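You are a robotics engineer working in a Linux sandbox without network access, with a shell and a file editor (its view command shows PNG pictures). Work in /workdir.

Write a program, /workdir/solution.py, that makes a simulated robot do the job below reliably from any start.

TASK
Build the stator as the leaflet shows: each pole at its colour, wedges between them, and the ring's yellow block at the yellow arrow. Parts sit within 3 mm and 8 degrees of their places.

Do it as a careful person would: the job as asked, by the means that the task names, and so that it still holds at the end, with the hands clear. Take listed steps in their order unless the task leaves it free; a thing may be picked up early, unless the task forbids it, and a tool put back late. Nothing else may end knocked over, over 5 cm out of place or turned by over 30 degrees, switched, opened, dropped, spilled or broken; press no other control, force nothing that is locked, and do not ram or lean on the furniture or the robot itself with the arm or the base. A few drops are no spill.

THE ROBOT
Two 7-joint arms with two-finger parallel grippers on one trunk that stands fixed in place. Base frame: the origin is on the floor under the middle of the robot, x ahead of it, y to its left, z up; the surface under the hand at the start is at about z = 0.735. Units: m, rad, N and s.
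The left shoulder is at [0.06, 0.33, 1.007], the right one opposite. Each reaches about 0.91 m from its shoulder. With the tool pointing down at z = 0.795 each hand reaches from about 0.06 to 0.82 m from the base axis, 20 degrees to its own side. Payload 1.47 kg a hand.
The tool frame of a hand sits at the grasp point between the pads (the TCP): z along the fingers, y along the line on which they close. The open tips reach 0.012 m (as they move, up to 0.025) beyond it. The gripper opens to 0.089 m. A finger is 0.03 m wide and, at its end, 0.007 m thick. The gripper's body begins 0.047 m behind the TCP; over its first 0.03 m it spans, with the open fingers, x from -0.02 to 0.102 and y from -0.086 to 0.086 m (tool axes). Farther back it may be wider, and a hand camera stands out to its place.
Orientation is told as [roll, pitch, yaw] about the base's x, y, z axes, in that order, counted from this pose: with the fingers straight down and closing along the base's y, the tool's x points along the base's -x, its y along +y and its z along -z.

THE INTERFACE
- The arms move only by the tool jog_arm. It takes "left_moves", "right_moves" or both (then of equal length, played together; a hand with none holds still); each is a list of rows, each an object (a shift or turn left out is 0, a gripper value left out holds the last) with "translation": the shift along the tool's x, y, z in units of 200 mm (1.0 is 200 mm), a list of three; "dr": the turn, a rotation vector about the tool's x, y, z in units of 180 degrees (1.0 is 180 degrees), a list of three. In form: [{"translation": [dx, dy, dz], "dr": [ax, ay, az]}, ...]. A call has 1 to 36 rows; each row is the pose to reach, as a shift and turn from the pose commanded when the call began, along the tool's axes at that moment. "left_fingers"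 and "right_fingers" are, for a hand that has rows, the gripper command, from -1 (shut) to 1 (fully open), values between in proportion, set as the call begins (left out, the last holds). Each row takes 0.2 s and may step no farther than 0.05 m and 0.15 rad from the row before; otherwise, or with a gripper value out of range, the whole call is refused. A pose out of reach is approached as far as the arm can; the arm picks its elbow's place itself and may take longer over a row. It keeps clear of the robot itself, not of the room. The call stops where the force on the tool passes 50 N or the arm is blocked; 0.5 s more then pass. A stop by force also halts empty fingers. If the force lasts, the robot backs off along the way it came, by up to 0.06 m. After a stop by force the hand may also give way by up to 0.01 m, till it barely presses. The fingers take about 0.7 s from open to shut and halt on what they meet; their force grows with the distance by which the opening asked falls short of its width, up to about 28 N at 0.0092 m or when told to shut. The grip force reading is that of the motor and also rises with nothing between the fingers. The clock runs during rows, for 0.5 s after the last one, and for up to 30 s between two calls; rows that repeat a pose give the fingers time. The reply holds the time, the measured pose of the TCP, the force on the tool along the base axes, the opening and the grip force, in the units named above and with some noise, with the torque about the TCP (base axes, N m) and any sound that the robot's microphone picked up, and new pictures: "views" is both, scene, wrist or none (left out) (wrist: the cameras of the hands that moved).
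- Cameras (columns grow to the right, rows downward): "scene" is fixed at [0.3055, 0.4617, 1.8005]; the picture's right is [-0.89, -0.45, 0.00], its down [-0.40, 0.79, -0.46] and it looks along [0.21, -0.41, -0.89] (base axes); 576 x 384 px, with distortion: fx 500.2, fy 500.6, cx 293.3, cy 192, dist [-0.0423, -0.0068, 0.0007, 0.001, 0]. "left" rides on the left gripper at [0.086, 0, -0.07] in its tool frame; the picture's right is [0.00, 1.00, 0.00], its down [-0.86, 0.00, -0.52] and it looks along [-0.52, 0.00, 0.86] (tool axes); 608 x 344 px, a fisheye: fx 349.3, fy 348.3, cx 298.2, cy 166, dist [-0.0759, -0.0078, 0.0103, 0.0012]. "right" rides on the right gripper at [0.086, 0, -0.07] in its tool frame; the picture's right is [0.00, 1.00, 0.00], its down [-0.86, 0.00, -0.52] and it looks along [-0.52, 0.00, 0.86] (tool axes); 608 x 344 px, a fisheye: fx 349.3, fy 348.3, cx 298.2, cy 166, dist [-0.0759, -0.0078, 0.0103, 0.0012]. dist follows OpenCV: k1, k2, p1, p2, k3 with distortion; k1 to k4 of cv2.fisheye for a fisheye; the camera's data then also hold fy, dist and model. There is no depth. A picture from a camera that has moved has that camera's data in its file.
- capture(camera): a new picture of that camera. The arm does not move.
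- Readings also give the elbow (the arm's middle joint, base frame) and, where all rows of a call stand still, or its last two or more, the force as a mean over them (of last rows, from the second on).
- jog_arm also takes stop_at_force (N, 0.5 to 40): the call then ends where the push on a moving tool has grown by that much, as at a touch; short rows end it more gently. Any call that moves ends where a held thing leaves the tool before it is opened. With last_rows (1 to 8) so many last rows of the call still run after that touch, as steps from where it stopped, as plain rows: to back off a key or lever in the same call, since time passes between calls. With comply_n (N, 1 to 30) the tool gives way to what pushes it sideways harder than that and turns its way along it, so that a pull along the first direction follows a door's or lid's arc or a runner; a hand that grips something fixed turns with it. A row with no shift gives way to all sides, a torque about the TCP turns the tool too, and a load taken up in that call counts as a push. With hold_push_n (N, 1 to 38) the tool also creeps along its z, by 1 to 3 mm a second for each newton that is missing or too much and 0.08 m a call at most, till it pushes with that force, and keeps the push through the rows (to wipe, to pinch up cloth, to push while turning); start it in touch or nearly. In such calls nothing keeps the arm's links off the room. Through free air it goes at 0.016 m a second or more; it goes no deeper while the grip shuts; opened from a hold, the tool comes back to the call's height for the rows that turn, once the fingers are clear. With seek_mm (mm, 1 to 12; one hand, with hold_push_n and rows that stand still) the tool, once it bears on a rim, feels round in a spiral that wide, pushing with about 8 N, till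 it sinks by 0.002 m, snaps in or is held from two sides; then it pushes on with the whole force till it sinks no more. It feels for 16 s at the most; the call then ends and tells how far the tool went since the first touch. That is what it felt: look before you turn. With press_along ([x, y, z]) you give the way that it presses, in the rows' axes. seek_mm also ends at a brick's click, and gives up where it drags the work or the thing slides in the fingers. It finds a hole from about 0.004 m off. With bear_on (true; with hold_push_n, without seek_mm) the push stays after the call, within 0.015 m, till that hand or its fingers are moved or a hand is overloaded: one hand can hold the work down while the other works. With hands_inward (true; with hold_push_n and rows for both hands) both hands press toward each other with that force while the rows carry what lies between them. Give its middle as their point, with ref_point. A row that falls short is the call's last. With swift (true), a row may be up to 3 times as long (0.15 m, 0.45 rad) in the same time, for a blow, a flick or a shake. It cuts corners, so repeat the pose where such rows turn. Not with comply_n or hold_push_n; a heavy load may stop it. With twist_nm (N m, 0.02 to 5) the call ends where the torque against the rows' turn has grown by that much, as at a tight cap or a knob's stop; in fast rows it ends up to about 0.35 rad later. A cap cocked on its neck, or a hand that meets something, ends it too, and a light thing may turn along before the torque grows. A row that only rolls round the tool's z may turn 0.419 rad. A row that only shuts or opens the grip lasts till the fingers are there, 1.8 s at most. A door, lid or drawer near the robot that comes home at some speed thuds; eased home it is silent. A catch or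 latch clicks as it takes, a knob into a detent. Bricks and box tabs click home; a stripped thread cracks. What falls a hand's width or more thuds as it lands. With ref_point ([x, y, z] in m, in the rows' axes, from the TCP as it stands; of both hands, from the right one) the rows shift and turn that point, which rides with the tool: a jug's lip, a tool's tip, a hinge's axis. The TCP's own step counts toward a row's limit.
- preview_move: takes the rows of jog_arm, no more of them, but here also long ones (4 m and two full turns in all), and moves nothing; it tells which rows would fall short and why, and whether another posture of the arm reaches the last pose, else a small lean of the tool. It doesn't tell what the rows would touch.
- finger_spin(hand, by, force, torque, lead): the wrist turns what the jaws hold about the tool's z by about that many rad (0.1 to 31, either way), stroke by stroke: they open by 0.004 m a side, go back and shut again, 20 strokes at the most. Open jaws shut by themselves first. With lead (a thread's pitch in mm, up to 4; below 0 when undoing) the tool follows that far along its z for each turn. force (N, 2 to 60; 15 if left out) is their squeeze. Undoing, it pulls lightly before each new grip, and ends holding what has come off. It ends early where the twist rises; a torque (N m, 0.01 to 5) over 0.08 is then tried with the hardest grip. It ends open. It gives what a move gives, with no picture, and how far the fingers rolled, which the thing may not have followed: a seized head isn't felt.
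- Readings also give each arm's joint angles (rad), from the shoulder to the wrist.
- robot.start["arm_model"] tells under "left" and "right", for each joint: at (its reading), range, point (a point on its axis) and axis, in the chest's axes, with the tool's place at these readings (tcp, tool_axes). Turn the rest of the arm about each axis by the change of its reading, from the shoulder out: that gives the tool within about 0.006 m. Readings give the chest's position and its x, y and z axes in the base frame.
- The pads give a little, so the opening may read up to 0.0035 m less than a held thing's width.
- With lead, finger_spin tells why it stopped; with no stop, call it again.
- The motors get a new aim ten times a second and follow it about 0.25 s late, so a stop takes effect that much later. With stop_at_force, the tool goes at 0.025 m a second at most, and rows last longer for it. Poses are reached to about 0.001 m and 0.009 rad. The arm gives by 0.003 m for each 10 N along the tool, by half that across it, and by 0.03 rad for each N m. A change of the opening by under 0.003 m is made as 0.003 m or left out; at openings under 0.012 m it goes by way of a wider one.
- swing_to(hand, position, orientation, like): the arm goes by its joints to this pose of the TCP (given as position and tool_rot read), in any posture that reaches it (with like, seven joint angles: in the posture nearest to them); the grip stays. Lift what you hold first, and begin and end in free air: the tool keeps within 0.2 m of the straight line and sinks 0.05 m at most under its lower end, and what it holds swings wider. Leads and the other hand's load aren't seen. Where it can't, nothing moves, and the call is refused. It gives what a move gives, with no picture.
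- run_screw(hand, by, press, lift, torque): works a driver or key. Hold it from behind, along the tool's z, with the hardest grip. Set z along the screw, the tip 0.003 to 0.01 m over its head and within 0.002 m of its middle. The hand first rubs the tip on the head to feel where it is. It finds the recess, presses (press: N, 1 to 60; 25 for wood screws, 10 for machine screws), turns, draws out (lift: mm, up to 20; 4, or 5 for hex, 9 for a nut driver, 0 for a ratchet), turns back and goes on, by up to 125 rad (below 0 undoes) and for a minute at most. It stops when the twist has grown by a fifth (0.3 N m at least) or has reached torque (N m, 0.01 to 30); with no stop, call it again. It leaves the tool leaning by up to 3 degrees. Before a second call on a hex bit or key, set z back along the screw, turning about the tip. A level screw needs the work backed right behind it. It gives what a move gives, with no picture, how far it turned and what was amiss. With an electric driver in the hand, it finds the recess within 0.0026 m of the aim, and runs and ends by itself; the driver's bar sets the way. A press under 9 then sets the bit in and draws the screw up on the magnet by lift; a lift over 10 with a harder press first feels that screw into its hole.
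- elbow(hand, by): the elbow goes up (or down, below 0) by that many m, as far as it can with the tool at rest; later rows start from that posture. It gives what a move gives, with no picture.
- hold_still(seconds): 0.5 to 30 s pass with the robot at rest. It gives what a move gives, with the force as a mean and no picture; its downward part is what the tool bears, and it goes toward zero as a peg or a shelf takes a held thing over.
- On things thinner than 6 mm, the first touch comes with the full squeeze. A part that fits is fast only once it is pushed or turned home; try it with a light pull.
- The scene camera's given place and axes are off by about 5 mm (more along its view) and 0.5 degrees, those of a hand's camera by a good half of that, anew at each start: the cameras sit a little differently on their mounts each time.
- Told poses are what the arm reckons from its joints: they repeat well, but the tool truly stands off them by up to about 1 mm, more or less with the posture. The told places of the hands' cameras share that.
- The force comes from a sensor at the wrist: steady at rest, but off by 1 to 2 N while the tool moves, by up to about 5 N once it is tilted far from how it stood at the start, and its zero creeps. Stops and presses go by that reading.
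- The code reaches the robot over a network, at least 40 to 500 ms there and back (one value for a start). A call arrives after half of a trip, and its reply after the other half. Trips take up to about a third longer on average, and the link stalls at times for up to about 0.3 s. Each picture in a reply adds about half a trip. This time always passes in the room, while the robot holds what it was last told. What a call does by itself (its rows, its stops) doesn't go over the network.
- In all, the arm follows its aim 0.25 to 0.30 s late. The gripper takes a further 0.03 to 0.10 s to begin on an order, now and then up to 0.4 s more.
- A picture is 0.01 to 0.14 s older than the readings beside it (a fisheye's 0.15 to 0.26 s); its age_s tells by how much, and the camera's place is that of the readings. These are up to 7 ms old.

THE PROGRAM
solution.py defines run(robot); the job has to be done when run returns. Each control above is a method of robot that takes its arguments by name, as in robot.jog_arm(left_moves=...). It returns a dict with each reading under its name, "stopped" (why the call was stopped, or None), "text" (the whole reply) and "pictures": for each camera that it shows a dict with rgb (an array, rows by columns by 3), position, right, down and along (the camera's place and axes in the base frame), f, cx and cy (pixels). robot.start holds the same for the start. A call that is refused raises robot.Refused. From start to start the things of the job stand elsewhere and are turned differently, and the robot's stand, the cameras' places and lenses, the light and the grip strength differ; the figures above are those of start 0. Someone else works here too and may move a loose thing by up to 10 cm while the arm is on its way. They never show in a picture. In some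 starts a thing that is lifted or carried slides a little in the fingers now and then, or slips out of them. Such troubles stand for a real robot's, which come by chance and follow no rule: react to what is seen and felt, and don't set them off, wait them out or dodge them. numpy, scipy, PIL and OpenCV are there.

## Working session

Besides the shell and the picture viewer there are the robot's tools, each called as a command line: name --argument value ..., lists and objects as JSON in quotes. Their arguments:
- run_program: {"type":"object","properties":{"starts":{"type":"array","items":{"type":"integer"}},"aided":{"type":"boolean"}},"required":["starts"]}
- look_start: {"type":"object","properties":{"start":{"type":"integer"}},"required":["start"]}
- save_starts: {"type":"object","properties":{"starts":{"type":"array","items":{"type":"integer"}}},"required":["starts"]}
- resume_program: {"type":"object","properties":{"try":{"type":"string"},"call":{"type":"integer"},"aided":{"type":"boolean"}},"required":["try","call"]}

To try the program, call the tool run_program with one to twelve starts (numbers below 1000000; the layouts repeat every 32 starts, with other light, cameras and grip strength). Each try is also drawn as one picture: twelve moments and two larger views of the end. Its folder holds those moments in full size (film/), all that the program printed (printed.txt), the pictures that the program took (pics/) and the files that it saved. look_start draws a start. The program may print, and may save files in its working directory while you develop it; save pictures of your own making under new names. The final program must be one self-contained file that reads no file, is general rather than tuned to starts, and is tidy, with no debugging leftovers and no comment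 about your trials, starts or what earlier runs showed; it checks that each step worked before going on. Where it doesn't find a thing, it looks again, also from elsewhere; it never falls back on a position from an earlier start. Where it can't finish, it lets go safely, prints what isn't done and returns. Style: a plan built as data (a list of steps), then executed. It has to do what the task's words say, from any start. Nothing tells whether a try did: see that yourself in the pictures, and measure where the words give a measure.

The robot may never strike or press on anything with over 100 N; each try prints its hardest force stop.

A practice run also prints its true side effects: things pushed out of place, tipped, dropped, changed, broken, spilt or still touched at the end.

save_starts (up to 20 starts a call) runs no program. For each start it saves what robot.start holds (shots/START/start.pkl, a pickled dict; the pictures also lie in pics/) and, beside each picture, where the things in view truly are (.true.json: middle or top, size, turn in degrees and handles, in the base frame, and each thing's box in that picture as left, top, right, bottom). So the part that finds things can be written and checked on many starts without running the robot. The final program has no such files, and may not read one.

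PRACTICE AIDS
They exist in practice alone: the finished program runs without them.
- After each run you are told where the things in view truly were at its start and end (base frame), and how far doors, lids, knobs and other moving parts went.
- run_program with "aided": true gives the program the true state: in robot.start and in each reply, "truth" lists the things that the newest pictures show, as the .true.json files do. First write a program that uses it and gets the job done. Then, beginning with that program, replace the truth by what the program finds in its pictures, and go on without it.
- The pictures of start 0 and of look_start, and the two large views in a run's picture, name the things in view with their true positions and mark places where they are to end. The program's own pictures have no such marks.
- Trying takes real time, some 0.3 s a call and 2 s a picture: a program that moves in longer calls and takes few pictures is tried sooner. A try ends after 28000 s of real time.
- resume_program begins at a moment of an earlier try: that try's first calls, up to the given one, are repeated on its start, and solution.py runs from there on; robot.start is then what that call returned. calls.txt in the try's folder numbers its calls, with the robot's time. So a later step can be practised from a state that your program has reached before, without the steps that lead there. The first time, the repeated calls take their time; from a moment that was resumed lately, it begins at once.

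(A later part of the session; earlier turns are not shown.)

```bash
cd /workdir && ls -la . src dev runs && wc -l src/*.py && cat dev/build.sh dev/debug.py
```

```text
.:
total 92
drwxr-xr-x  9 agent agent  4096 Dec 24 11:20 .
drwxr-xr-x 22 root  root   4096 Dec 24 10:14 ..
drwxr-xr-x  2 agent agent  4096 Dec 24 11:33 dev
drwxr-xr-x  2 agent agent  4096 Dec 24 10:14 pics
drwxr-xr-x 18 agent agent  4096 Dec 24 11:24 runs
drwxr-xr-x 34 agent agent  4096 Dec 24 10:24 shots
-rw-r--r--  1 agent agent 56764 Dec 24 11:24 solution.py
drwxr-xr-x  2 agent agent  4096 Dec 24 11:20 src
drwxr-xr-x  3 agent agent  4096 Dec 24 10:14 start0
drwxr-xr-x  2 agent agent  4096 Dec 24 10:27 view

dev:
total 1064
drwxr-xr-x 2 agent agent   4096 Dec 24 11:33 .
drwxr-xr-x 9 agent agent   4096 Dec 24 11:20 ..
-rw-r--r-- 1 agent agent   5762 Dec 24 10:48 ba.pkl
-rw-r--r-- 1 agent agent   5371 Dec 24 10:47 ba.py
-rw-r--r-- 1 agent agent   3708 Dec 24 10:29 base.py
-rw-r--r-- 1 agent agent   1835 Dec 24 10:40 base2.py
-rwxr-xr-x 1 agent agent    242 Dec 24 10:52 build.sh
-rw-r--r-- 1 agent agent   2014 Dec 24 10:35 calib0.py
-rw-r--r-- 1 agent agent   6200 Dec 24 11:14 cams.pkl
-rw-r--r-- 1 agent agent   1076 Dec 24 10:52 chk.py
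-rw-r--r-- 1 agent agent 934668 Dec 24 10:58 col.pkl
-rw-r--r-- 1 agent agent   1592 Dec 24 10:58 col.py
-rw-r--r-- 1 agent agent    930 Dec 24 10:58 colp.py
-rw-r--r-- 1 agent agent    366 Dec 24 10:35 corr0.pkl
-rw-r--r-- 1 agent agent    557 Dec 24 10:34 crop.py
-rw-r--r-- 1 agent agent   2264 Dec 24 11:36 debug.py
-rw-r--r-- 1 agent agent   2076 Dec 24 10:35 geo.py
-rw-r--r-- 1 agent agent   4274 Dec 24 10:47 lib0.py
-rw-r--r-- 1 agent agent   1790 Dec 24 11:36 load.py
-rw-r--r-- 1 agent agent    592 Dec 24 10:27 mont.py
-rw-r--r-- 1 agent agent    882 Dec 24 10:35 r1.py
-rw-r--r-- 1 agent agent    795 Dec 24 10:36 r2.py
-rw-r--r-- 1 agent agent   1063 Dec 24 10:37 r3.py
-rw-r--r-- 1 agent agent   1010 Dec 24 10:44 r4.py
-rw-r--r-- 1 agent agent   1164 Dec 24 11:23 show.py
-rw-r--r-- 1 agent agent    737 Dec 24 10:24 summary.py
-rw-r--r-- 1 agent agent    755 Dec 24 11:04 t1.py
-rw-r--r-- 1 agent agent    871 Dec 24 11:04 t2.py
-rw-r--r-- 1 agent agent   1240 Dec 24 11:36 t3.py
-rw-r--r-- 1 agent agent    704 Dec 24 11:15 t4.py
-rw-r--r-- 1 agent agent   1310 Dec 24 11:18 t5.py
-rw-r--r-- 1 agent agent   1441 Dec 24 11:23 t6.py
-rw-r--r-- 1 agent agent    998 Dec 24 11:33 t7.py
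-rw-r--r-- 1 agent agent   1205 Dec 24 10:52 t_survey.py

runs:
total 72
drwxr-xr-x 18 agent agent 4096 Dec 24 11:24 .
drwxr-xr-x  9 agent agent 4096 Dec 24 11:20 ..
drwxr-xr-x  3 agent agent 4096 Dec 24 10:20 002_start1
drwxr-xr-x  4 agent agent 4096 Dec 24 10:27 004_start0
drwxr-xr-x  4 agent agent 4096 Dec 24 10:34 005_start0
drwxr-xr-x  4 agent agent 4096 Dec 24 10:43 006_start0
drwxr-xr-x  4 agent agent 4096 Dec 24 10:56 007_start1
drwxr-xr-x  4 agent agent 4096 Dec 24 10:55 007_start10
drwxr-xr-x  4 agent agent 4096 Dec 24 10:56 007_start13
drwxr-xr-x  4 agent agent 4096 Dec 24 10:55 007_start16
drwxr-xr-x  4 agent agent 4096 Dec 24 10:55 007_start2
drwxr-xr-x  4 agent agent 4096 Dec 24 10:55 007_start3
drwxr-xr-x  4 agent agent 4096 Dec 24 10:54 007_start4
drwxr-xr-x  4 agent agent 4096 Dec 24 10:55 007_start5
drwxr-xr-x  4 agent agent 4096 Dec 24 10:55 007_start6
drwxr-xr-x  4 agent agent 4096 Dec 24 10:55 007_start7
drwxr-xr-x  4 agent agent 4096 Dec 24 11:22 008_start0
drwxr-xr-x  4 agent agent 4096 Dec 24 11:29 009_start0

src:
total 92
drwxr-xr-x 2 agent agent  4096 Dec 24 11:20 .
drwxr-xr-x 9 agent agent  4096 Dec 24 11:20 ..
-rw-r--r-- 1 agent agent   918 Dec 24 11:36 00_head.py
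-rw-r--r-- 1 agent agent  6539 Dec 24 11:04 10_geometry.py
-rw-r--r-- 1 agent agent  9790 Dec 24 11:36 20_kit.py
-rw-r--r-- 1 agent agent  8494 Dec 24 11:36 30_view.py
-rw-r--r-- 1 agent agent  8694 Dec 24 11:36 40_find.py
-rw-r--r-- 1 agent agent  9806 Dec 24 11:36 50_hand.py
-rw-r--r-- 1 agent agent  6481 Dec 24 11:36 60_route.py
-rw-r--r-- 1 agent agent 15302 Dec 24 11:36 70_work.py
   30 src/00_head.py
  159 src/10_geometry.py
  223 src/20_kit.py
  156 src/30_view.py
  158 src/40_find.py
  186 src/50_hand.py
  119 src/60_route.py
  325 src/70_work.py
 1356 total
#!/bin/bash
# build.sh [extra files appended]
cd /workdir; python3 - "$@" <<'P'
import glob,sys
parts=[open(f).read().strip('\n') for f in sorted(glob.glob('src/*.py'))+sys.argv[1:]]
open('solution.py','w').write('\n\n\n'.join(parts)+'\n')
P
import pickle, time as _time
np.set_printoptions(precision=1, suppress=True, linewidth=200)
_log = open("log.txt", "w")
def LOG(*a):
    print(*[round(float(x), 2) if isinstance(x, (float, np.floating)) else x for x in a], file=_log, flush=True)
_look = Hand.look
_n = [0]
def look(self, *a):
    view = _look(self, *a)
    _n[0] += 1
    d = {k: v for k, v in self.reply.items() if k != "text"}
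    d.update(camera=self.camera, held=self.held if self.load else None, kind=self.load.kind.name if self.load else None)
    if _b: d.update(yoke=_b[0].yoke, parts=[(p.kind.name, p.pose, p.seat) for p in _b[0].parts])
    pickle.dump(d, open(f"v{_n[0]:03d}_{self.side}.pkl", "wb"))
    LOG(f"  [v{_n[0]:03d}] t={self.reply['clock']}")
    return view
Hand.look = look
_b = []
_init = Builder.__init__
def init(self, robot):
    _init(self, robot); _b.append(self)
Builder.__init__ = init
_read = Hand.read
def read(self, reply):
    _read(self, reply)
    if reply.get("stopped") and "changed by as much" not in str(reply["stopped"]): LOG("  stopped:", reply["stopped"], reply["clock"])
    for k in reply:
        if "sound" in k or "heard" in k: LOG("  ", k, reply[k], reply["clock"])
Hand.read = read
_merit = merit
_measure = Builder.measure
def measure(self, **k):
    h = self.hand; before = h.held
    y = _measure(self, **k)
    pad = frame((0, 0, 0.02)); ch = inv(pad) @ h.held @ inv(before) @ pad
    dy = inv(raised(self.yoke, YOKE_RIM)) @ raised(y, YOKE_RIM)
    LOG("  held moved", ch[:3, 3] / MM, turn_of(ch) * 1000, "yoke", dy[:3, 3] / MM, turn_of(dy) * 1000, "w", h.opening * 1000)
    return y
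Builder.measure = measure

_stock = Builder.take_stock
def stock(self, view, effort):
    t = _time.time(); before = list(self.parts); _stock(self, view, effort)
    LOG("  stock", effort, "lost", [p.kind.name for p in before if p not in self.parts], "new", [(p.kind.name, (p.middle * 1000).round().astype(int).tolist(), round(np.degrees(tilt_of(p.pose)))) for p in self.parts if p not in before] if before else len(self.parts), "missing", self.missing(), _time.time() - t)
Builder.take_stock = stock
_next = next_move
def next_move(*a):
    t = _time.time(); m = _next(*a)
    if _time.time() - t > 3: LOG("  planning took", _time.time() - t)
    return m
```

```bash
cd /workdir && cat src/00_head.py src/10_geometry.py src/20_kit.py
```

```text
"""Build the six-pole stator: red, white and blue poles, then the wedges, then the ring.

Every part is found by fitting its known shape to the hand cameras' pictures. Before a part goes
in, it is measured in the fingers against the yoke in one and the same picture; it is then lowered
by feel, and looked at again where it sits.
"""
from contextlib import suppress
from copy import copy
from dataclasses import dataclass
from functools import partial
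from itertools import combinations, product

import cv2
import numpy as np
from numpy.linalg import inv, norm
from scipy.optimize import linear_sum_assignment
from scipy.spatial import ConvexHull
from scipy.spatial.transform import Rotation

MM = 0.001
DEGREE = np.pi / 180
UP = np.array([0.0, 0.0, 1.0])
BENCH_Z = 0.735
BOARD_Z = BENCH_Z + 12 * MM


class Setback(Exception):
    """Something did not go as expected; the step has to look again and start over."""


# ---------------------------------------------------------------- geometry

def frame(position=(0.0, 0.0, 0.0), turn=(0.0, 0.0, 0.0)):
    """The 4 x 4 pose with this position and rotation vector."""
    pose = np.eye(4)
    pose[:3, :3] = cv2.Rodrigues(np.array(turn, float))[0]
    pose[:3, 3] = position
    return pose


def yawed(angle, position=(0.0, 0.0, 0.0)):
    return frame(position, (0.0, 0.0, angle))


def shifted(pose, shift):
    return frame(shift) @ pose


def raised(pose, height):
    return shifted(pose, (0.0, 0.0, height))


def place(pose, points):
    return np.asarray(points) @ pose[:3, :3].T + pose[:3, 3]


def turn_of(pose):
    return Rotation.from_matrix(pose[:3, :3]).as_rotvec()


def yaw_of(pose):
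    return np.arctan2(pose[1, 0], pose[0, 0])


def tilt_of(pose):
    return np.arccos(np.clip(pose[2, 2], -1.0, 1.0))


def wrap(angle):
    return (angle + np.pi) % (2 * np.pi) - np.pi


def unit(vectors):
    return vectors / (norm(vectors, axis=-1, keepdims=True) + 1e-12)


def ticks(first, last, step):
    """Evenly spaced values from first to last, no more than step apart."""
    return np.linspace(first, last, int(np.ceil(abs(last - first) / step - 1e-9)) + 1)


def least_squares(residuals, start, sigma, scale, rounds=3):
    """Robust Gauss-Newton fit of parameters whose prior is zero with the spread sigma."""
    x = np.array(start, float)
    for _ in range(rounds):
        error = residuals(x)
        slope = np.array([(residuals(x + step) - error) / 1e-5 for step in 1e-5 * np.eye(len(x))]).T
        weighted = slope.T / (1.0 + (error / scale) ** 2) ** 2 / (2.0 * scale) ** 2
        x -= np.linalg.solve(weighted @ slope + np.diag(sigma ** -2.0), weighted @ error + x / sigma ** 2)
    return x


class Solid:
    """A convex piece of a thing, given by its corners in mm."""

    def __init__(self, corners, stuff, outlined=True):
        self.corners = np.array(corners, float) * MM
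        self.middle = self.corners.mean(0)
        self.stuff = stuff
        self.outlined = outlined
        self.hull = ConvexHull(self.corners)
        self.planes = np.unique(self.hull.equations.round(6), axis=0)

    def edges(self):
        """Each edge as its two ends and the normals of its two faces."""
        hull = self.hull
        for i, others in enumerate(hull.neighbors):
            for j in others[others > i]:
                normals = hull.equations[[i, j], :3]
                if normals[0] @ normals[1] < 0.9995:
                    yield *self.corners[np.intersect1d(hull.simplices[i], hull.simplices[j])], *normals

    def skin(self, spacing):
        """Points spread evenly over the faces."""
        triangles = self.corners[self.hull.simplices]
        area = np.cumsum(norm(np.cross(triangles[:, 1] - triangles[:, 0], triangles[:, 2] - triangles[:, 0]), axis=1))
        index = np.arange(max(4, int(area[-1] / 2 / spacing ** 2))) + 0.5
        chosen = triangles[np.searchsorted(area, index / len(index) * area[-1])]
        u, v = np.sqrt(index * 0.754878 % 1.0), index * 0.569840 % 1.0
        return np.einsum("nk,nkd->nd", np.c_[1 - u, u * (1 - v), u * v], chosen)


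class Shape:
    """Convex solids and drawn lines (in mm), sampled for comparison with pictures."""

    def __init__(self, solids, lines=(), spacing=1.5 * MM, grain=2.5 * MM):
        self.solids = solids
        self.corners = np.vstack([solid.corners for solid in solids])
        self.middle = (self.corners.min(0) + self.corners.max(0)) / 2
        self.radius = norm(self.corners - self.middle, axis=1).max()
        most = max(len(solid.planes) for solid in solids)
        self.planes = np.array([np.resize(solid.planes, (most, 4)) for solid in solids])

        edges = [edge for solid in solids if solid.outlined for edge in solid.edges()]
        for line in lines:
            edges += [(a * MM, b * MM, UP, -UP) for a, b in zip(line[:-1], line[1:])]
        rows = []
        for a, b, first, second in edges:
            count = max(1, round(norm(b - a) / spacing))
            rows += [(a + (b - a) * (k + 0.5) / count, unit(b - a), first, second) for k in range(count)]
        self.edge, self.edge_way, first, second = np.array(rows).reshape(-1, 4, 3).transpose(1, 0, 2)
        self.edge_faces = np.array([first, second])
        self.edge_sharp = np.sum(first * second, axis=1) < 0.75

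        self.skin = np.vstack([self.corners, *(solid.skin(grain) for solid in solids)])

    def distance(self, points):
        """Signed distance of points from the shape (too small off its corners)."""
        return (self.planes[..., :3] @ points.T + self.planes[..., 3:]).max(1).min(0)

    def hides(self, points, eye, margin):
        """Which points the shape, grown by margin, hides from the eye."""
        at_eye = (self.planes[..., :3] @ eye + self.planes[..., 3] - margin)[..., None]
        at_point = self.planes[..., :3] @ points.T + self.planes[..., 3:] - margin
        crossing = at_eye / (at_eye - at_point + 1e-15)
        enters = np.where(at_eye > 0, np.where(at_point < 0, crossing, 2.0), 0.0).max(1)
        leaves = np.where((at_eye <= 0) & (at_point > 0), crossing, 1.0).min(1)
        return (enters < leaves).any(0)

    def edges_shown(self, eye):
        """Indices of the edge samples that show from the eye: outlines and sharp creases."""
        facing = np.sum(self.edge_faces * (eye - self.edge), axis=2) > 0
        index = np.flatnonzero((facing[0] != facing[1]) | (facing[0] & self.edge_sharp))
        return index[~self.hides(self.edge[index], eye, -0.05 * MM)]


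def box(xs, half_width, zs):
    return [(x, y, z) for x in xs for y in (-half_width, half_width) for z in zs]


def mirrored(outline, zs):
    """The corners of an upright prism whose (x, y) outline is mirrored in y."""
    return [(x, side * y, z) for x, y in outline for side in (-1, 1) for z in zs]


def circle(radius, z, count, middle=(0.0, 0.0)):
    angle = np.linspace(0.0, 2 * np.pi, count + 1)
    return np.c_[middle[0] + radius * np.cos(angle), middle[1] + radius * np.sin(angle), np.full(count + 1, z)]


def spun(points, degrees):
    return place(yawed(np.radians(degrees)), np.array(points, float))


def tube(inner, outer, zs, count, stuff):
    """A tube as sectors, with flat inner faces at the distance inner from the axis."""
    half = np.pi / count
    outline = [(inner, inner * np.tan(half)), (outer * np.cos(half), outer * np.sin(half)), (outer, 0.0)]
    return [Solid(spun(mirrored(outline, zs), 360 * k / count), stuff, False) for k in range(count)]
# ---------------------------------------------------------------- the kit (shapes in mm)

YOKE_FLOOR = 12.0 * MM
YOKE_RIM = 56.1 * MM
YOKE_PLATE = 86.0 * MM
BOARD_HALF = np.array([165.0, 440.0]) * MM
LEAFLET_FOOT, LEAFLET_LEAN = 200 * MM, 0.62  # it leans back from behind the board
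BLOCK_TOP = 64.8 * MM
DOVETAIL_FOOT = 8.5 * MM
PIN_TOP = 75.0 * MM
TAGS = {"red": (30, 210), "white": (90, 270), "blue": (150, 330)}  # degrees round the yoke; the arrow is at 180


def yoke_shape():
    top, corner = YOKE_RIM / MM, 58.0 * np.tan(np.pi / 12)
    slot = [(58.0, -corner), (58.0, -5.12), (65.22, -8.39), (65.22, 8.39), (58.0, 5.12), (58.0, corner)]
    slot.append(spun((58.0, corner, 0.0), 30)[:2])
    tag = [(67.39, -9.08), (74.52, -9.08), (74.52, 9.08), (67.39, 9.08), (67.39, -9.08)]
    arrow = [(-60.73, 0.0), (-74.59, 9.28), (-74.59, -9.28), (-60.73, 0.0)]
    lines = [circle(76.6, top, 240), np.array([(x, y, top + 0.24) for x, y in arrow])]
    for angle in range(30, 360, 60):
        lines += [spun([(x, y, top) for x, y in slot], angle), spun([(x, y, top + 0.24) for x, y in tag], angle)]
    plate = Solid(box((-85.55, 85.55), 85.55, (0.0, 9.85)), "dark")
    return Shape([*tube(58.0, 76.6, (9.85, top), 12, "dark"), plate], lines, spacing=2 * MM, grain=4 * MM)


def pole_shape(colour):
    """A pole standing on z = 0, with its dovetail toward +x."""
    coil = [(x, side * y, z) for x in (-11.1, 7.05) for side in (-1, 1)
            for y, z in ((10.0, 1.5), (14.0, 5.5), (14.0, 47.5), (10.0, 51.5))]
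    pin = np.vstack([circle(radius, z, 10, (-4.87, 0.0)) for radius, z in ((1.9, 60.0), (1.9, 73.3), (1.0, 75.0))])
    return Shape([Solid(box((-16.82, -12.85), 15.95, (8.5, 44.0)), "steel"),
                  Solid(box((-12.85, -11.1), 15.36, (0.0, 52.8)), colour),
                  Solid(coil, "copper", outlined=False),
                  Solid(box((7.05, 8.75), 15.38, (0.0, 52.8)), colour),
                  Solid(mirrored([(8.75, 4.74), (15.97, 7.87)], (8.5, 44.0)), "steel"),
                  Solid(box((-11.65, 1.92), 8.8, (50.0, 64.8)), colour),
                  Solid(pin, "brass")])


def wedge_shape():
    """A wedge standing on z = 0, with its wide face toward +x; its two ends are alike."""
    body = mirrored([(-7.8, 5.6), (7.8, 13.93)], (5.2, 59.5))
    ends = mirrored([(-6.2, 4.75), (6.9, 11.96)], (0.0, 64.7))
    return Shape([Solid(body + ends, "green")])


def ring_shape():
    """The ring lying on z = 0, with its yellow block toward -x."""
    lines = [circle(radius, z, round(3 * radius)) for radius in (32.97, 54.86) for z in (0.0, 4.45)]
    lines += [spun(circle(radius, 4.8, 14, (44.0, 0.0)), angle)
              for radius in (3.27, 5.64) for angle in range(30, 360, 60)]
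    block = Solid(box((-52.66, -35.32), 13.69, (4.45, 19.25)), "yellow")
    return Shape([*tube(33.02, 54.86, (0.0, 4.45), 18, "dark"), block], lines, grain=4.5 * MM)


def finger_shape():
    """A finger with its pad on y = 0 and its tip at z = 0, in the tool's axes."""
    def slab(half, ys, end, radius):
        outline = [(half, -38.0), (half, end - radius), (half - 0.29 * radius, end - 0.29 * radius),
                   (half - radius, end)]
        return [(side * x, y, z) for x, z in outline for side in (-1, 1) for y in ys]

    return Shape([Solid(slab(14.57, (0.0, 2.05), -1.0, 2.2), "dark"),
                  Solid(slab(15.8, (2.05, 6.93), 0.0, 3.2), "dark"),
                  Solid(slab(10.5, (6.93, 12.0), -14.0, 3.2), "dark", outlined=False),
                  Solid(box((-16.0, 16.0), 9.0, (-65.0, -38.0)) + np.array([0.0, 9.0, 0.0]), "dark", outlined=False)],
                 grain=4 * MM)


YOKE = yoke_shape()
MARKS = Shape([Solid(spun(box((67.4, 74.5), 9.1, (56.0, 56.3)), angle), colour)
               for colour, angles in [*TAGS.items(), ("yellow", (180,))] for angle in angles])
HANDLES = Shape([Solid(np.add(box((-55.0, 55.0), 12.0, (0.0, 38.0)), (0.0, y, 0.0)), "steel") for y in (-420, 420)],
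                grain=4 * MM)
FINGER = finger_shape()
FULL_OPENING = 0.0888
GRIPPER = Shape([Solid(box((-20.0, 102.0), 86.0, (-100.0, -47.0)), "dark"),
                 Solid(box((-50.0, 115.0), 60.0, (-300.0, -77.0)), "dark")], spacing=0.1, grain=0.1)


def ground(yoke, points):
    """The level of the yoke's plate, the board or the bench under the points."""
    x, y, _ = abs(place(inv(yoke), points)).T
    on = [np.maximum(x, y) < YOKE_PLATE, (x < BOARD_HALF[0]) & (y < BOARD_HALF[1])]
    return yoke[2, 3] + np.select(on, [10 * MM, 0.0], BENCH_Z - BOARD_Z)


def tip_reach(opening):
    """How far the tips stand beyond the TCP; the fingers swing on links 55 mm long."""
    return np.sqrt(0.055 ** 2 - (opening / 2 - 0.0089) ** 2) - 0.030


def finger_poses(tool, opening):
    return [tool @ yawed(angle) @ frame((0.0, opening / 2, tip_reach(opening))) for angle in (0.0, np.pi)]


def hand_pieces(tool, opening):
    return [(GRIPPER, tool), *((FINGER, pose) for pose in finger_poses(tool, opening))]


def hand_corners(opening):
    """The corners of the fingers and the gripper's body, in the tool frame."""
    return np.vstack([place(pose, shape.corners) for shape, pose in hand_pieces(np.eye(4), opening)])


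@dataclass(eq=False)
class Grip:
    """A way to hold a part: the tool's pose in the part's frame and the width between the pads."""
    tool: np.ndarray
    width: float
    cost: float
    seating: bool  # whether it serves to put the part into the yoke


def reaching_down(spot, lean, width):
    """The tool whose pads reach down to the spot's origin, leaning with its camera (on the +x side) raised."""
    side = np.copysign(12.6 * MM, lean)
    corner = frame((-side / (1 + 5 * abs(lean)), 0.0, 3.2 * MM), (0.0, -lean, 0.0))
    return spot @ corner @ frame((side, 0.0, tip_reach(width) - 3.2 * MM), (np.pi, 0.0, 0.0))


def top_grips(x, z, width, headings, cost=0.0):
    """Grips on a standing part that reach down to (x, 0, z), in mm."""
    return [Grip(reaching_down(yawed(heading, (x * MM, 0.0, z * MM)), lean, width * MM), width * MM,
                 cost + lean ** 2, True)
            for heading in np.radians(headings) for lean in np.radians([0, 10, 20, 30, 40])]


def side_grips(shape, rests, along):
    """Grips across a part that lies with its top toward +x, that far (mm) from its foot."""
    grips = []
    for rest in rests:
        points = place(rest, shape.skin)
        across = points[points[:, 2] > 2 * MM, 1]
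        middle, width = (across.min() + across.max()) / 2, np.ptp(across)
        for heading, lean in [(0, 0), (180, 0), (0, -30), (0, -15), (180, 50), (180, 60)]:
            tool = reaching_down(yawed(heading * DEGREE, (along * MM, middle, 1.5 * MM)), lean * DEGREE, width)
            grips.append(Grip(inv(rest) @ tool, width, 1.0 + (lean * DEGREE) ** 2, False))
    return grips


def resting(shape, roll, tip):
    """The shape set down on z = 0, after a turn about its own axis and then about y (degrees)."""
    pose = frame(turn=(0.0, tip * DEGREE, 0.0)) @ yawed(roll * DEGREE)
    return raised(pose, -place(pose, shape.corners)[:, 2].min())


def seats_round(angles, radius):
    return [yawed(angle * DEGREE) @ frame((radius * MM, 0.0, YOKE_FLOOR)) for angle in angles]


@dataclass(eq=False)
class Kind:
    """A kind of part."""
    name: str
    shape: Shape
    colour: str
    grips: list
    rests: list  # its ways to rest on z = 0, the usual one first
    seats: list  # in the yoke's frame
    way_in: list  # (outward, up) from the seat to where the fingers let go, in mm
    twins: tuple = (np.eye(4),)  # turns that leave it looking the same

    @property
    def telling(self):
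        """The middle of the topmost piece that has the part's colour."""
        return max((solid.middle for solid in self.shape.solids if solid.stuff == self.colour), key=lambda at: at[2])

    @property
    def release(self):
        return max(0.0, self.way_in[-1][1] * MM)


def pole_kind(colour):
    """A pole's flange dips in clear of the wall, and is then laid against it to guide the dovetail in."""
    shape = pole_shape(colour)
    lying = [resting(shape, roll, 90) for roll in (0, 44, 88.5, 180, 271.5, 316)]
    grips = top_grips(-4.87, 54.5, 18.0, (0, 180)) + top_grips(-4.87, 54.5, 14.0, (90, 270), cost=0.2)
    return Kind(f"{colour} pole", shape, colour, grips + side_grips(shape, lying, 33.0), [np.eye(4), *lying],
                seats_round(TAGS[colour], 48.87), [(-1.0, 47.0), (-1.0, 41.0), (0.7, 39.0), (0.7, 30.0), (0.0, -2.0)])


def wedge_kind():
    """A wedge is let go before the inner finger meets the poles, and slides home by itself or is pushed."""
    shape = wedge_shape()
    lying = [resting(shape, roll, 90) for roll in (0, 118.1, 180, 241.9)]
    return Kind("wedge", shape, "green", top_grips(0.0, 51.0, 15.6, (90, 270)) + side_grips(shape, lying, 38.0),
                [np.eye(4), *lying], seats_round(range(0, 360, 60), 49.3), [(0.0, 68.0), (0.0, 16.0)],
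                (np.eye(4), frame((0.0, 0.0, 64.7 * MM), (np.pi, 0.0, 0.0))))


def ring_kind():
    """The ring waits on rails."""
    return Kind("ring", ring_shape(), "yellow", top_grips(-44.0, 6.5, 17.6, (90, 270)),
                [raised(np.eye(4), 10 * MM), np.eye(4)], [raised(np.eye(4), YOKE_FLOOR + BLOCK_TOP)],
                [(0.0, 14.0), (0.0, -2.0)])


RED, WHITE, BLUE = [pole_kind(colour) for colour in TAGS]
WEDGE, RING = wedge_kind(), ring_kind()
KINDS = [RED, WHITE, BLUE, WEDGE, RING]


@dataclass(eq=False)
class Part:
    kind: Kind
    pose: np.ndarray
    seat: int | None = None

    @property
    def middle(self):
        return place(self.pose, self.kind.shape.middle)

    @property
    def body(self):
        return self.kind.shape, self.pose


def count(parts, kind):
    return sum(part.kind is kind for part in parts)
```

```bash
cd /workdir && cat src/30_view.py src/40_find.py
```

```text
# ---------------------------------------------------------------- seeing

CLASSES = ["red", "copper", "blue", "green", "yellow", "white", "grey", "shade", "wood", "unknown"]
UNKNOWN = CLASSES.index("unknown")
LOOKS = {  # how well each class of pixel, in the order above, suits a stuff
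    "red": [1.0, 0.3, -1.0, -1.0, -1.0, -1.0, -0.5, -0.5, -1.0, 0.0],
    "blue": [-1.0, -0.3, 1.0, -1.0, -1.0, -1.0, 0.0, -0.2, -1.0, 0.0],
    "white": [-1.0, -0.3, -1.0, -1.0, -1.0, 1.0, 0.3, 0.0, -0.4, 0.0],
    "green": [-1.0, -1.0, -1.0, 1.0, -1.0, -1.0, -0.7, -0.5, -1.0, 0.0],
    "yellow": [-1.0, 0.0, -1.0, -1.0, 1.0, 0.0, -0.5, -0.3, -0.5, 0.0],
    "copper": [0.3, 1.0, -0.3, -1.0, 0.3, -0.5, -0.3, 0.0, -1.0, 0.0],
    "steel": [-0.5, -0.5, -0.5, -1.0, -1.0, 0.2, 0.7, 0.3, -0.7, 0.0],
    "brass": [0.0, 0.3, 0.0, 0.0, 0.3, 0.0, 0.0, 0.0, 0.0, 0.0],
    "dark": [-1.0, -0.3, -0.5, -1.0, -0.3, -0.5, 0.7, 0.0, -1.0, 0.0],
}
SUITS = np.array([[0.0] * len(CLASSES), *LOOKS.values()], np.float32)


def classify(rgb):
    """Each pixel's index in CLASSES; the wooden board serves to balance colour and brightness."""
    red, green, blue = np.moveaxis(np.log(rgb + 6.0), 2, 0)
    channels = np.array([red - green, blue - green, green])
    wood = np.array([0.19, -0.33, 4.9])
    board = np.all(abs(channels - wood[:, None, None]) < np.array([0.12, 0.16, 0.7])[:, None, None], axis=0)
    level = np.median(channels[:, board], axis=1) if board.mean() > 0.03 else wood
    warm, cool, light = channels + (wood * (1, 1, 0) - level)[:, None, None]
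    woody = (cool < -0.16) & (warm > 0.06)
    tests = [(warm > 0.42) & (cool > -0.5), warm > 0.38, cool > 0.2, (warm < -0.04) & (cool < -0.28),
             (warm > 0.12) & (cool < -0.6), ~woody & (light > 0.0) & (warm > -0.06), ~woody, light < -0.35]
    return np.select(tests, range(len(tests)), CLASSES.index("wood")).astype(np.uint8)


def sample(image, pixels, method=cv2.INTER_LINEAR):
    """The image at a two-dimensional array of pixel places."""
    return cv2.remap(image, pixels.astype(np.float32), None, method)


class View:
    """A fisheye picture, its camera's pose, and the (shape, pose) pairs that block its sight."""

    def __init__(self, picture, pose, blockers):
        self.pose, self.blockers = pose, blockers
        self.focus = np.array([picture["f"], picture["fy"]])
        self.centre = np.array([picture["cx"], picture["cy"]])
        self.lens = np.r_[np.asarray(picture["dist"])[::-1], 1.0]
        self.rgb = cv2.GaussianBlur(np.asarray(picture["rgb"], np.float32), (0, 0), 0.5)
        self.classes = classify(self.rgb)
        for shape, where in blockers:
            self.classes[self.paint(shape, where) > 0] = UNKNOWN

    @property
    def eye(self):
        return self.pose[:3, 3]

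    def project(self, points, pose=None):
        pose = self.pose if pose is None else pose
        local = (points - pose[:3, 3]) @ pose[:3, :3]
        angle = np.arctan2(norm(local[..., :2], axis=-1), local[..., 2])[..., None]
        return unit(local[..., :2]) * angle * np.polyval(self.lens, angle ** 2) * self.focus + self.centre

    def rays(self, pixels):
        offset = (np.asarray(pixels, float) - self.centre) / self.focus
        angle = bent = norm(offset, axis=-1, keepdims=True)
        for _ in range(5):
            angle = bent / np.polyval(self.lens, angle ** 2)
        return np.concatenate([unit(offset) * np.sin(angle), np.cos(angle)], axis=-1) @ self.pose[:3, :3].T

    def on_level(self, pixels, z):
        """Where the rays of the pixels meet the level z."""
        rays = self.rays(pixels)
        return self.eye + rays * (z - self.eye[2]) / np.minimum(rays[..., 2:], -1e-3)

    def open_to(self, points, blockers=()):
        """Which points lie in the picture and behind none of the (shape, pose) blockers."""
        pixels = self.project(points)
        free = np.all((pixels > 4) & (pixels < np.array(self.rgb.shape[1::-1]) - 5), axis=1)
        rays = unit(points - self.eye)
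        for shape, pose in [*self.blockers, *blockers]:
            middle = place(pose, shape.middle) - self.eye
            near = np.flatnonzero(free & (norm(np.cross(rays, middle), axis=1) < shape.radius + 2 * MM))
            if len(near):
                back = inv(pose)
                free[near] = ~shape.hides(place(back, points[near]), place(back, self.eye), 0.5 * MM)
        return free

    def paint(self, shape, pose):
        """A picture of the shape in which each pixel holds its stuff's row in SUITS."""
        image = np.zeros(self.rgb.shape[:2], np.uint8)
        eye = place(inv(pose), self.eye)
        pixels = np.round(16 * self.project(place(pose, shape.corners))).astype(np.int32)
        pieces = zip(shape.solids, np.split(pixels, np.cumsum([len(solid.corners) for solid in shape.solids])))
        for solid, corners in sorted(pieces, key=lambda piece: -norm(piece[0].middle - eye)):
            cv2.fillConvexPoly(image, cv2.convexHull(corners), 1 + list(LOOKS).index(solid.stuff), shift=4)
        return image

    def likeness(self, shape, pose, blockers=()):
        """How well the picture's colours suit the shape, from -1 to 1."""
        painted = self.paint(shape, pose)
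        shown = (painted > 0) & (self.classes != UNKNOWN)
        rows, columns = np.nonzero(shown)
        distance = norm(place(pose, shape.middle) - self.eye)
        free = self.open_to(self.eye + distance * self.rays(np.c_[columns, rows]), blockers)
        return SUITS[painted[shown], self.classes[shown]][free].sum() / max(free.sum(), 100)

    def match(self, shape, pose, reach, blockers=()):
        """Search across a shape's edges for edges in the picture, up to reach pixels away.

        Gives the edge points for which one was found, its pixel and its normal, and how many were tried.
        """
        index = shape.edges_shown(place(inv(pose), self.eye))
        index = index[self.open_to(place(pose, shape.edge[index]), blockers)]
        pixels = self.project(place(pose, shape.edge[index]))
        along = self.project(place(pose, shape.edge[index] + shape.edge_way[index] * MM)) - pixels
        long_enough = norm(along, axis=1) > 0.2
        index, pixels, along = index[long_enough], pixels[long_enough], unit(along[long_enough])
        across = along[:, ::-1] * (1, -1)
        if not len(index):
            return shape.edge[index], pixels, across, 0
        steps = np.arange(-reach - 1.0, reach + 1.1, 0.5)
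        lines = pixels[:, None] + steps[:, None] * across[:, None]
        profile = sum(sample(self.rgb, lines + k * along[:, None], cv2.INTER_CUBIC) for k in (-1.2, 0, 1.2)) / 3
        slope = norm(profile[:, 2:] - profile[:, :-2], axis=2)
        before, here, after = slope[:, :-2], slope[:, 1:-1], slope[:, 2:]
        contrast = here / (profile[:, 2:-2].mean(2) + 40.0)
        peaks = (here > before) & (here >= after) & (contrast > 0.045)
        merit = peaks * np.sqrt(contrast) * np.exp(-(steps[2:-2] / reach) ** 2)
        best = np.arange(len(index)), merit.argmax(1)
        bend = np.minimum(before[best] - 2 * here[best] + after[best], -1e-6)
        offset = steps[2:-2][best[1]] + 0.25 * (before[best] - after[best]) / bend
        found = peaks[best]
        return shape.edge[index[found]], (pixels + offset[:, None] * across)[found], across[found], len(index)

    def misfit(self, matches, pose, camera=None):
        points, pixels, across, _ = matches
        return np.sum((self.project(place(pose, points), camera) - pixels) * across, axis=1)

    def support(self, shape, pose, blockers=()):
        """The share of a shape's visible edges that the picture bears out."""
        matches = self.match(shape, pose, 1.5, blockers)
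        return np.sum(np.exp(-(self.misfit(matches, pose) / 0.8) ** 2)) / max(matches[3], 30)

    def fit(self, shape, pose, sigma, blockers=(), pivot=None, reaches=(5.0, 3.0, 2.0, 1.5)):
        """Refine a pose by the edges; sigma is how far it may shift and turn in the frame pivot."""
        pivot = frame(pose[:3, 3]) if pivot is None else pivot
        local = inv(pivot) @ pose
        x = np.zeros(6)

        def moved(change):
            return pivot @ frame(change[:3], change[3:]) @ local

        for reach in reaches:
            matches = self.match(shape, moved(x), reach, blockers)
            if len(matches[0]) < 12:
                break
            x = least_squares(lambda change: self.misfit(matches, moved(change)), x, sigma, 0.6 * reach)
        return moved(x)
# ---------------------------------------------------------------- finding

STANDING = np.array([4 * MM, 4 * MM, 0.7 * MM, 0.005, 0.005, 0.2])  # how freely a pose may shift and turn in a fit
FREE = np.array([4 * MM, 4 * MM, 4 * MM, 0.15, 0.15, 0.15])
YOKE_PLAY = np.array([1.5 * MM, 1.5 * MM, 1.5 * MM, 0.004, 0.004, 0.01])
SURE = 0.45  # the merit from which a part counts as seen
WIDE = (8.0, 5.0, 3.0, 2.0, 1.5)  # search reaches in pixels, for a fit from a rough guess


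def blobs(mask, least):
    """The pixels (column, row) of each connected patch of the mask, the largest first."""
    total, labels, stats, _ = cv2.connectedComponentsWithStats(mask.astype(np.uint8))
    order = sorted(range(1, total), key=lambda label: -stats[label, cv2.CC_STAT_AREA])
    return [np.argwhere(labels == label)[:, ::-1] for label in order if stats[label, cv2.CC_STAT_AREA] >= least]


def find_yoke(view, blockers=()):
    """The yoke's pose, guessed from pairs of its coloured marks and borne out by its edges, or None."""
    seen = [(mark.middle, view.on_level(blob.mean(0), BOARD_Z + YOKE_RIM)) for mark in MARKS.solids
            if mark.stuff != "white" for blob in blobs(view.classes == CLASSES.index(mark.stuff), 8)[:25]]
    guesses = []
    for (mark, spot), (other_mark, other_spot) in combinations(seen, 2):
        drawn, found = other_mark - mark, other_spot - spot
        if norm(drawn) > 0.06 and abs(norm(found) / norm(drawn) - 1) < 0.08:
            pose = yawed(np.arctan2(found[1], found[0]) - np.arctan2(drawn[1], drawn[0]))
            pose[:3, 3] = (spot + other_spot) / 2 - place(pose, (mark + other_mark) / 2)
            guesses.append((sum(norm(place(pose, mark) - spot) < 8 * MM for mark, spot in seen), pose))
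    for votes, pose in sorted(guesses, key=lambda guess: -guess[0])[:4]:
        pose = view.fit(YOKE, pose, FREE * (2, 2, 2, 0.05, 0.05, 1), blockers, reaches=WIDE)
        if votes >= 3 and view.support(YOKE, pose, blockers) > 0.4:
            return pose
    return None


def calibrate(views, yokes, camera):
    """The camera's true pose in the tool frame and the yoke's pose, from views of the yoke and the fingers.

    camera is the pose that the views were made with, yokes are the poses at which they show the yoke.
    """
    tools = [view.pose @ inv(camera) for view in views]
    yoke_edges = [view.match(YOKE, yoke, 1.5) for view, yoke in zip(views, yokes)]
    finger_edges = []
    start = yawed(yaw_of(yokes[0]), (*yokes[0][:2, 3], BOARD_Z))
    sigma = np.r_[[6 * MM] * 3, [0.01] * 3, 0.02, 0.02, 1 * MM, 0.002, 0.002, 0.05,
                  np.tile([0.4 * MM] * 3 + [0.0015] * 3, len(views))]

    def poses(changes):
        mount, yoke, *arm_errors = [frame(change[:3], change[3:]) for change in changes.reshape(-1, 6)]
        return camera @ mount, start @ yoke, arm_errors

    def residuals(changes):
        mounted, yoke, arm_errors = poses(changes)
        return np.concatenate([*(view.misfit(edges, yoke, tool @ error @ mounted)
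                                 for view, edges, tool, error in zip(views, yoke_edges, tools, arm_errors)),
                               *(views[0].misfit(edges, pose, tools[0] @ mounted) for pose, edges in finger_edges)])

    x = np.zeros(len(sigma))
    for scale in (20.0, 5.0, 1.0):
        x = least_squares(residuals, x, sigma, scale)
    bare = copy(views[0])
    for reach in (4.0, 2.5, 1.5):
        bare.pose, bare.blockers = tools[0] @ poses(x)[0], []
        finger_edges = [(pose, bare.match(shape, pose, reach)) for shape, pose in views[0].blockers]
        x = least_squares(residuals, x, sigma, 0.6 * reach)
    return poses(x)[:2]


def merit(view, kind, pose, blockers):
    """How sure it is, from edges and colours, that such a part is at this pose."""
    return view.support(kind.shape, pose, blockers) * np.clip(view.likeness(kind.shape, pose, blockers) / 0.5, 0.0, 1.0)


def best_fit(view, kind, likely, others, blockers):
    """The merit and pose of the likely fit, or of another where that is clearly better."""
    fits = [(merit(view, kind, likely, blockers), likely)]
    fits += [(merit(view, kind, pose, blockers) - 0.08, pose) for pose in others]
    return max(fits, key=lambda fit: fit[0])


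def refine(view, kind, pose, blockers):
    """The merit and pose of a loose part, fitted from a rough guess."""
    pivot = frame(place(pose, kind.shape.middle))
    pose = view.fit(kind.shape, pose, STANDING, blockers, pivot, WIDE[1:])
    return best_fit(view, kind, pose, [view.fit(kind.shape, pose, FREE, blockers, pivot, WIDE)], blockers)


def colour_matches(view, classes, kind, rests, pixel):
    """Poses near the pixel whose colours suit well, the best first: one for each way of resting and each yaw."""
    padded = np.pad(classes, 80, constant_values=UNKNOWN)
    matches = []
    for rest, yaw in product(rests, np.radians(range(0, 360, 15))):
        pose = yawed(yaw) @ rest
        telling = place(pose, kind.telling)
        anchor = view.on_level(pixel, telling[2])
        pose = shifted(pose, anchor - telling)
        painted = view.paint(kind.shape, pose)
        x, y, width, height = cv2.boundingRect(painted)
        painted = painted[y:y + height, x:x + width]
        play = min(80, round(0.025 * view.focus[0] / norm(anchor - view.eye)))
        around = padded[80 + y - play:80 + y + height + play, 80 + x - play:80 + x + width + play]
        scores = sum(cv2.matchTemplate(SUITS[row][around], (painted == row).astype(np.float32), cv2.TM_CCORR)
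                     for row in np.unique(painted[painted > 0]))
        if width and scores.max() > 0.25 * np.count_nonzero(painted):
            slide = view.on_level(pixel + cv2.minMaxLoc(scores)[3] - play, telling[2]) - anchor
            matches.append((scores.max(), shifted(pose, slide)))
    return [pose for _, pose in sorted(matches, key=lambda match: -match[0])]


def well_seen(view, part, blockers):
    """Whether the view would show most of the part, from steeply enough above."""
    points = place(part.pose, part.kind.shape.skin[::15])
    return unit(view.eye - part.middle)[2] > 0.7 and view.open_to(points, blockers).mean() > 0.65


def explain(view, classes, shape, pose):
    """Strike the colours that this thing accounts for from the classes."""
    painted = view.paint(shape, pose)
    own = np.flatnonzero(SUITS[np.unique(painted), :CLASSES.index("grey")].max(0) > 0)
    classes[(cv2.dilate(painted, np.ones((5, 5), np.uint8)) > 0) & np.isin(classes, own)] = UNKNOWN


def attitudes(kind, effort):
    """How a part may rest: as usual (effort 0), fallen (1), or propped up or on top of something (2)."""
    if effort < 2:
        return kind.rests[1:] if effort else kind.rests[:1]
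    tilted = [resting(kind.shape, roll, tip) for roll in range(0, 360, 60) for tip in (22, 45, 68, 115)]
    return [raised(rest, height) for rest in [*kind.rests, *tilted] for height in (0.0, 0.032, 0.065)]


def find_parts(view, yoke, known, effort):
    """The well seen parts that the known ones fall short of."""
    found = []
    classes = view.classes.copy()
    for shape, pose in [(MARKS, yoke), *(part.body for part in known)]:
        explain(view, classes, shape, pose)
    least = 40 * (MM * view.focus[0] / (view.eye[2] - BOARD_Z)) ** 2
    for kind in KINDS:
        untried = classes == CLASSES.index(kind.colour)
        while count(known + found, kind) < len(kind.seats) and (patches := blobs(untried & (classes != UNKNOWN), least)):
            patch = patches[0]
            pixel = patch[norm(patch - patch.mean(0), axis=1).argmin()]
            spot = view.on_level(pixel, BOARD_Z + 0.03)
            x, y, _ = place(inv(yoke), spot)
            nearby = x < LEAFLET_FOOT and np.all(np.abs((x, y)) < BOARD_HALF + 0.08 * effort)
            if nearby and unit(view.eye - spot)[2] > 0.68:
                blockers = [(YOKE, yoke), *(part.body for part in known + found)]
                rests = [raised(rest, ground(yoke, spot)) for rest in attitudes(kind, effort)]
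                guesses = colour_matches(view, classes, kind, rests, pixel)[:6 * (1 + effort)]
                sureness, pose = max((refine(view, kind, guess, blockers) for guess in guesses),
                                     key=lambda fit: fit[0], default=(0.0, None))
                if DEBUG: print(kind.name,pixel,len(patch),round(sureness,2))
                if sureness > SURE and well_seen(view, Part(kind, pose), blockers[:1]):
                    found.append(Part(kind, pose))
                    explain(view, classes, kind.shape, pose)
            if classes[pixel[1], pixel[0]] != UNKNOWN:
                untried[patch[:, 1], patch[:, 0]] = False
    return found
DEBUG=0
```

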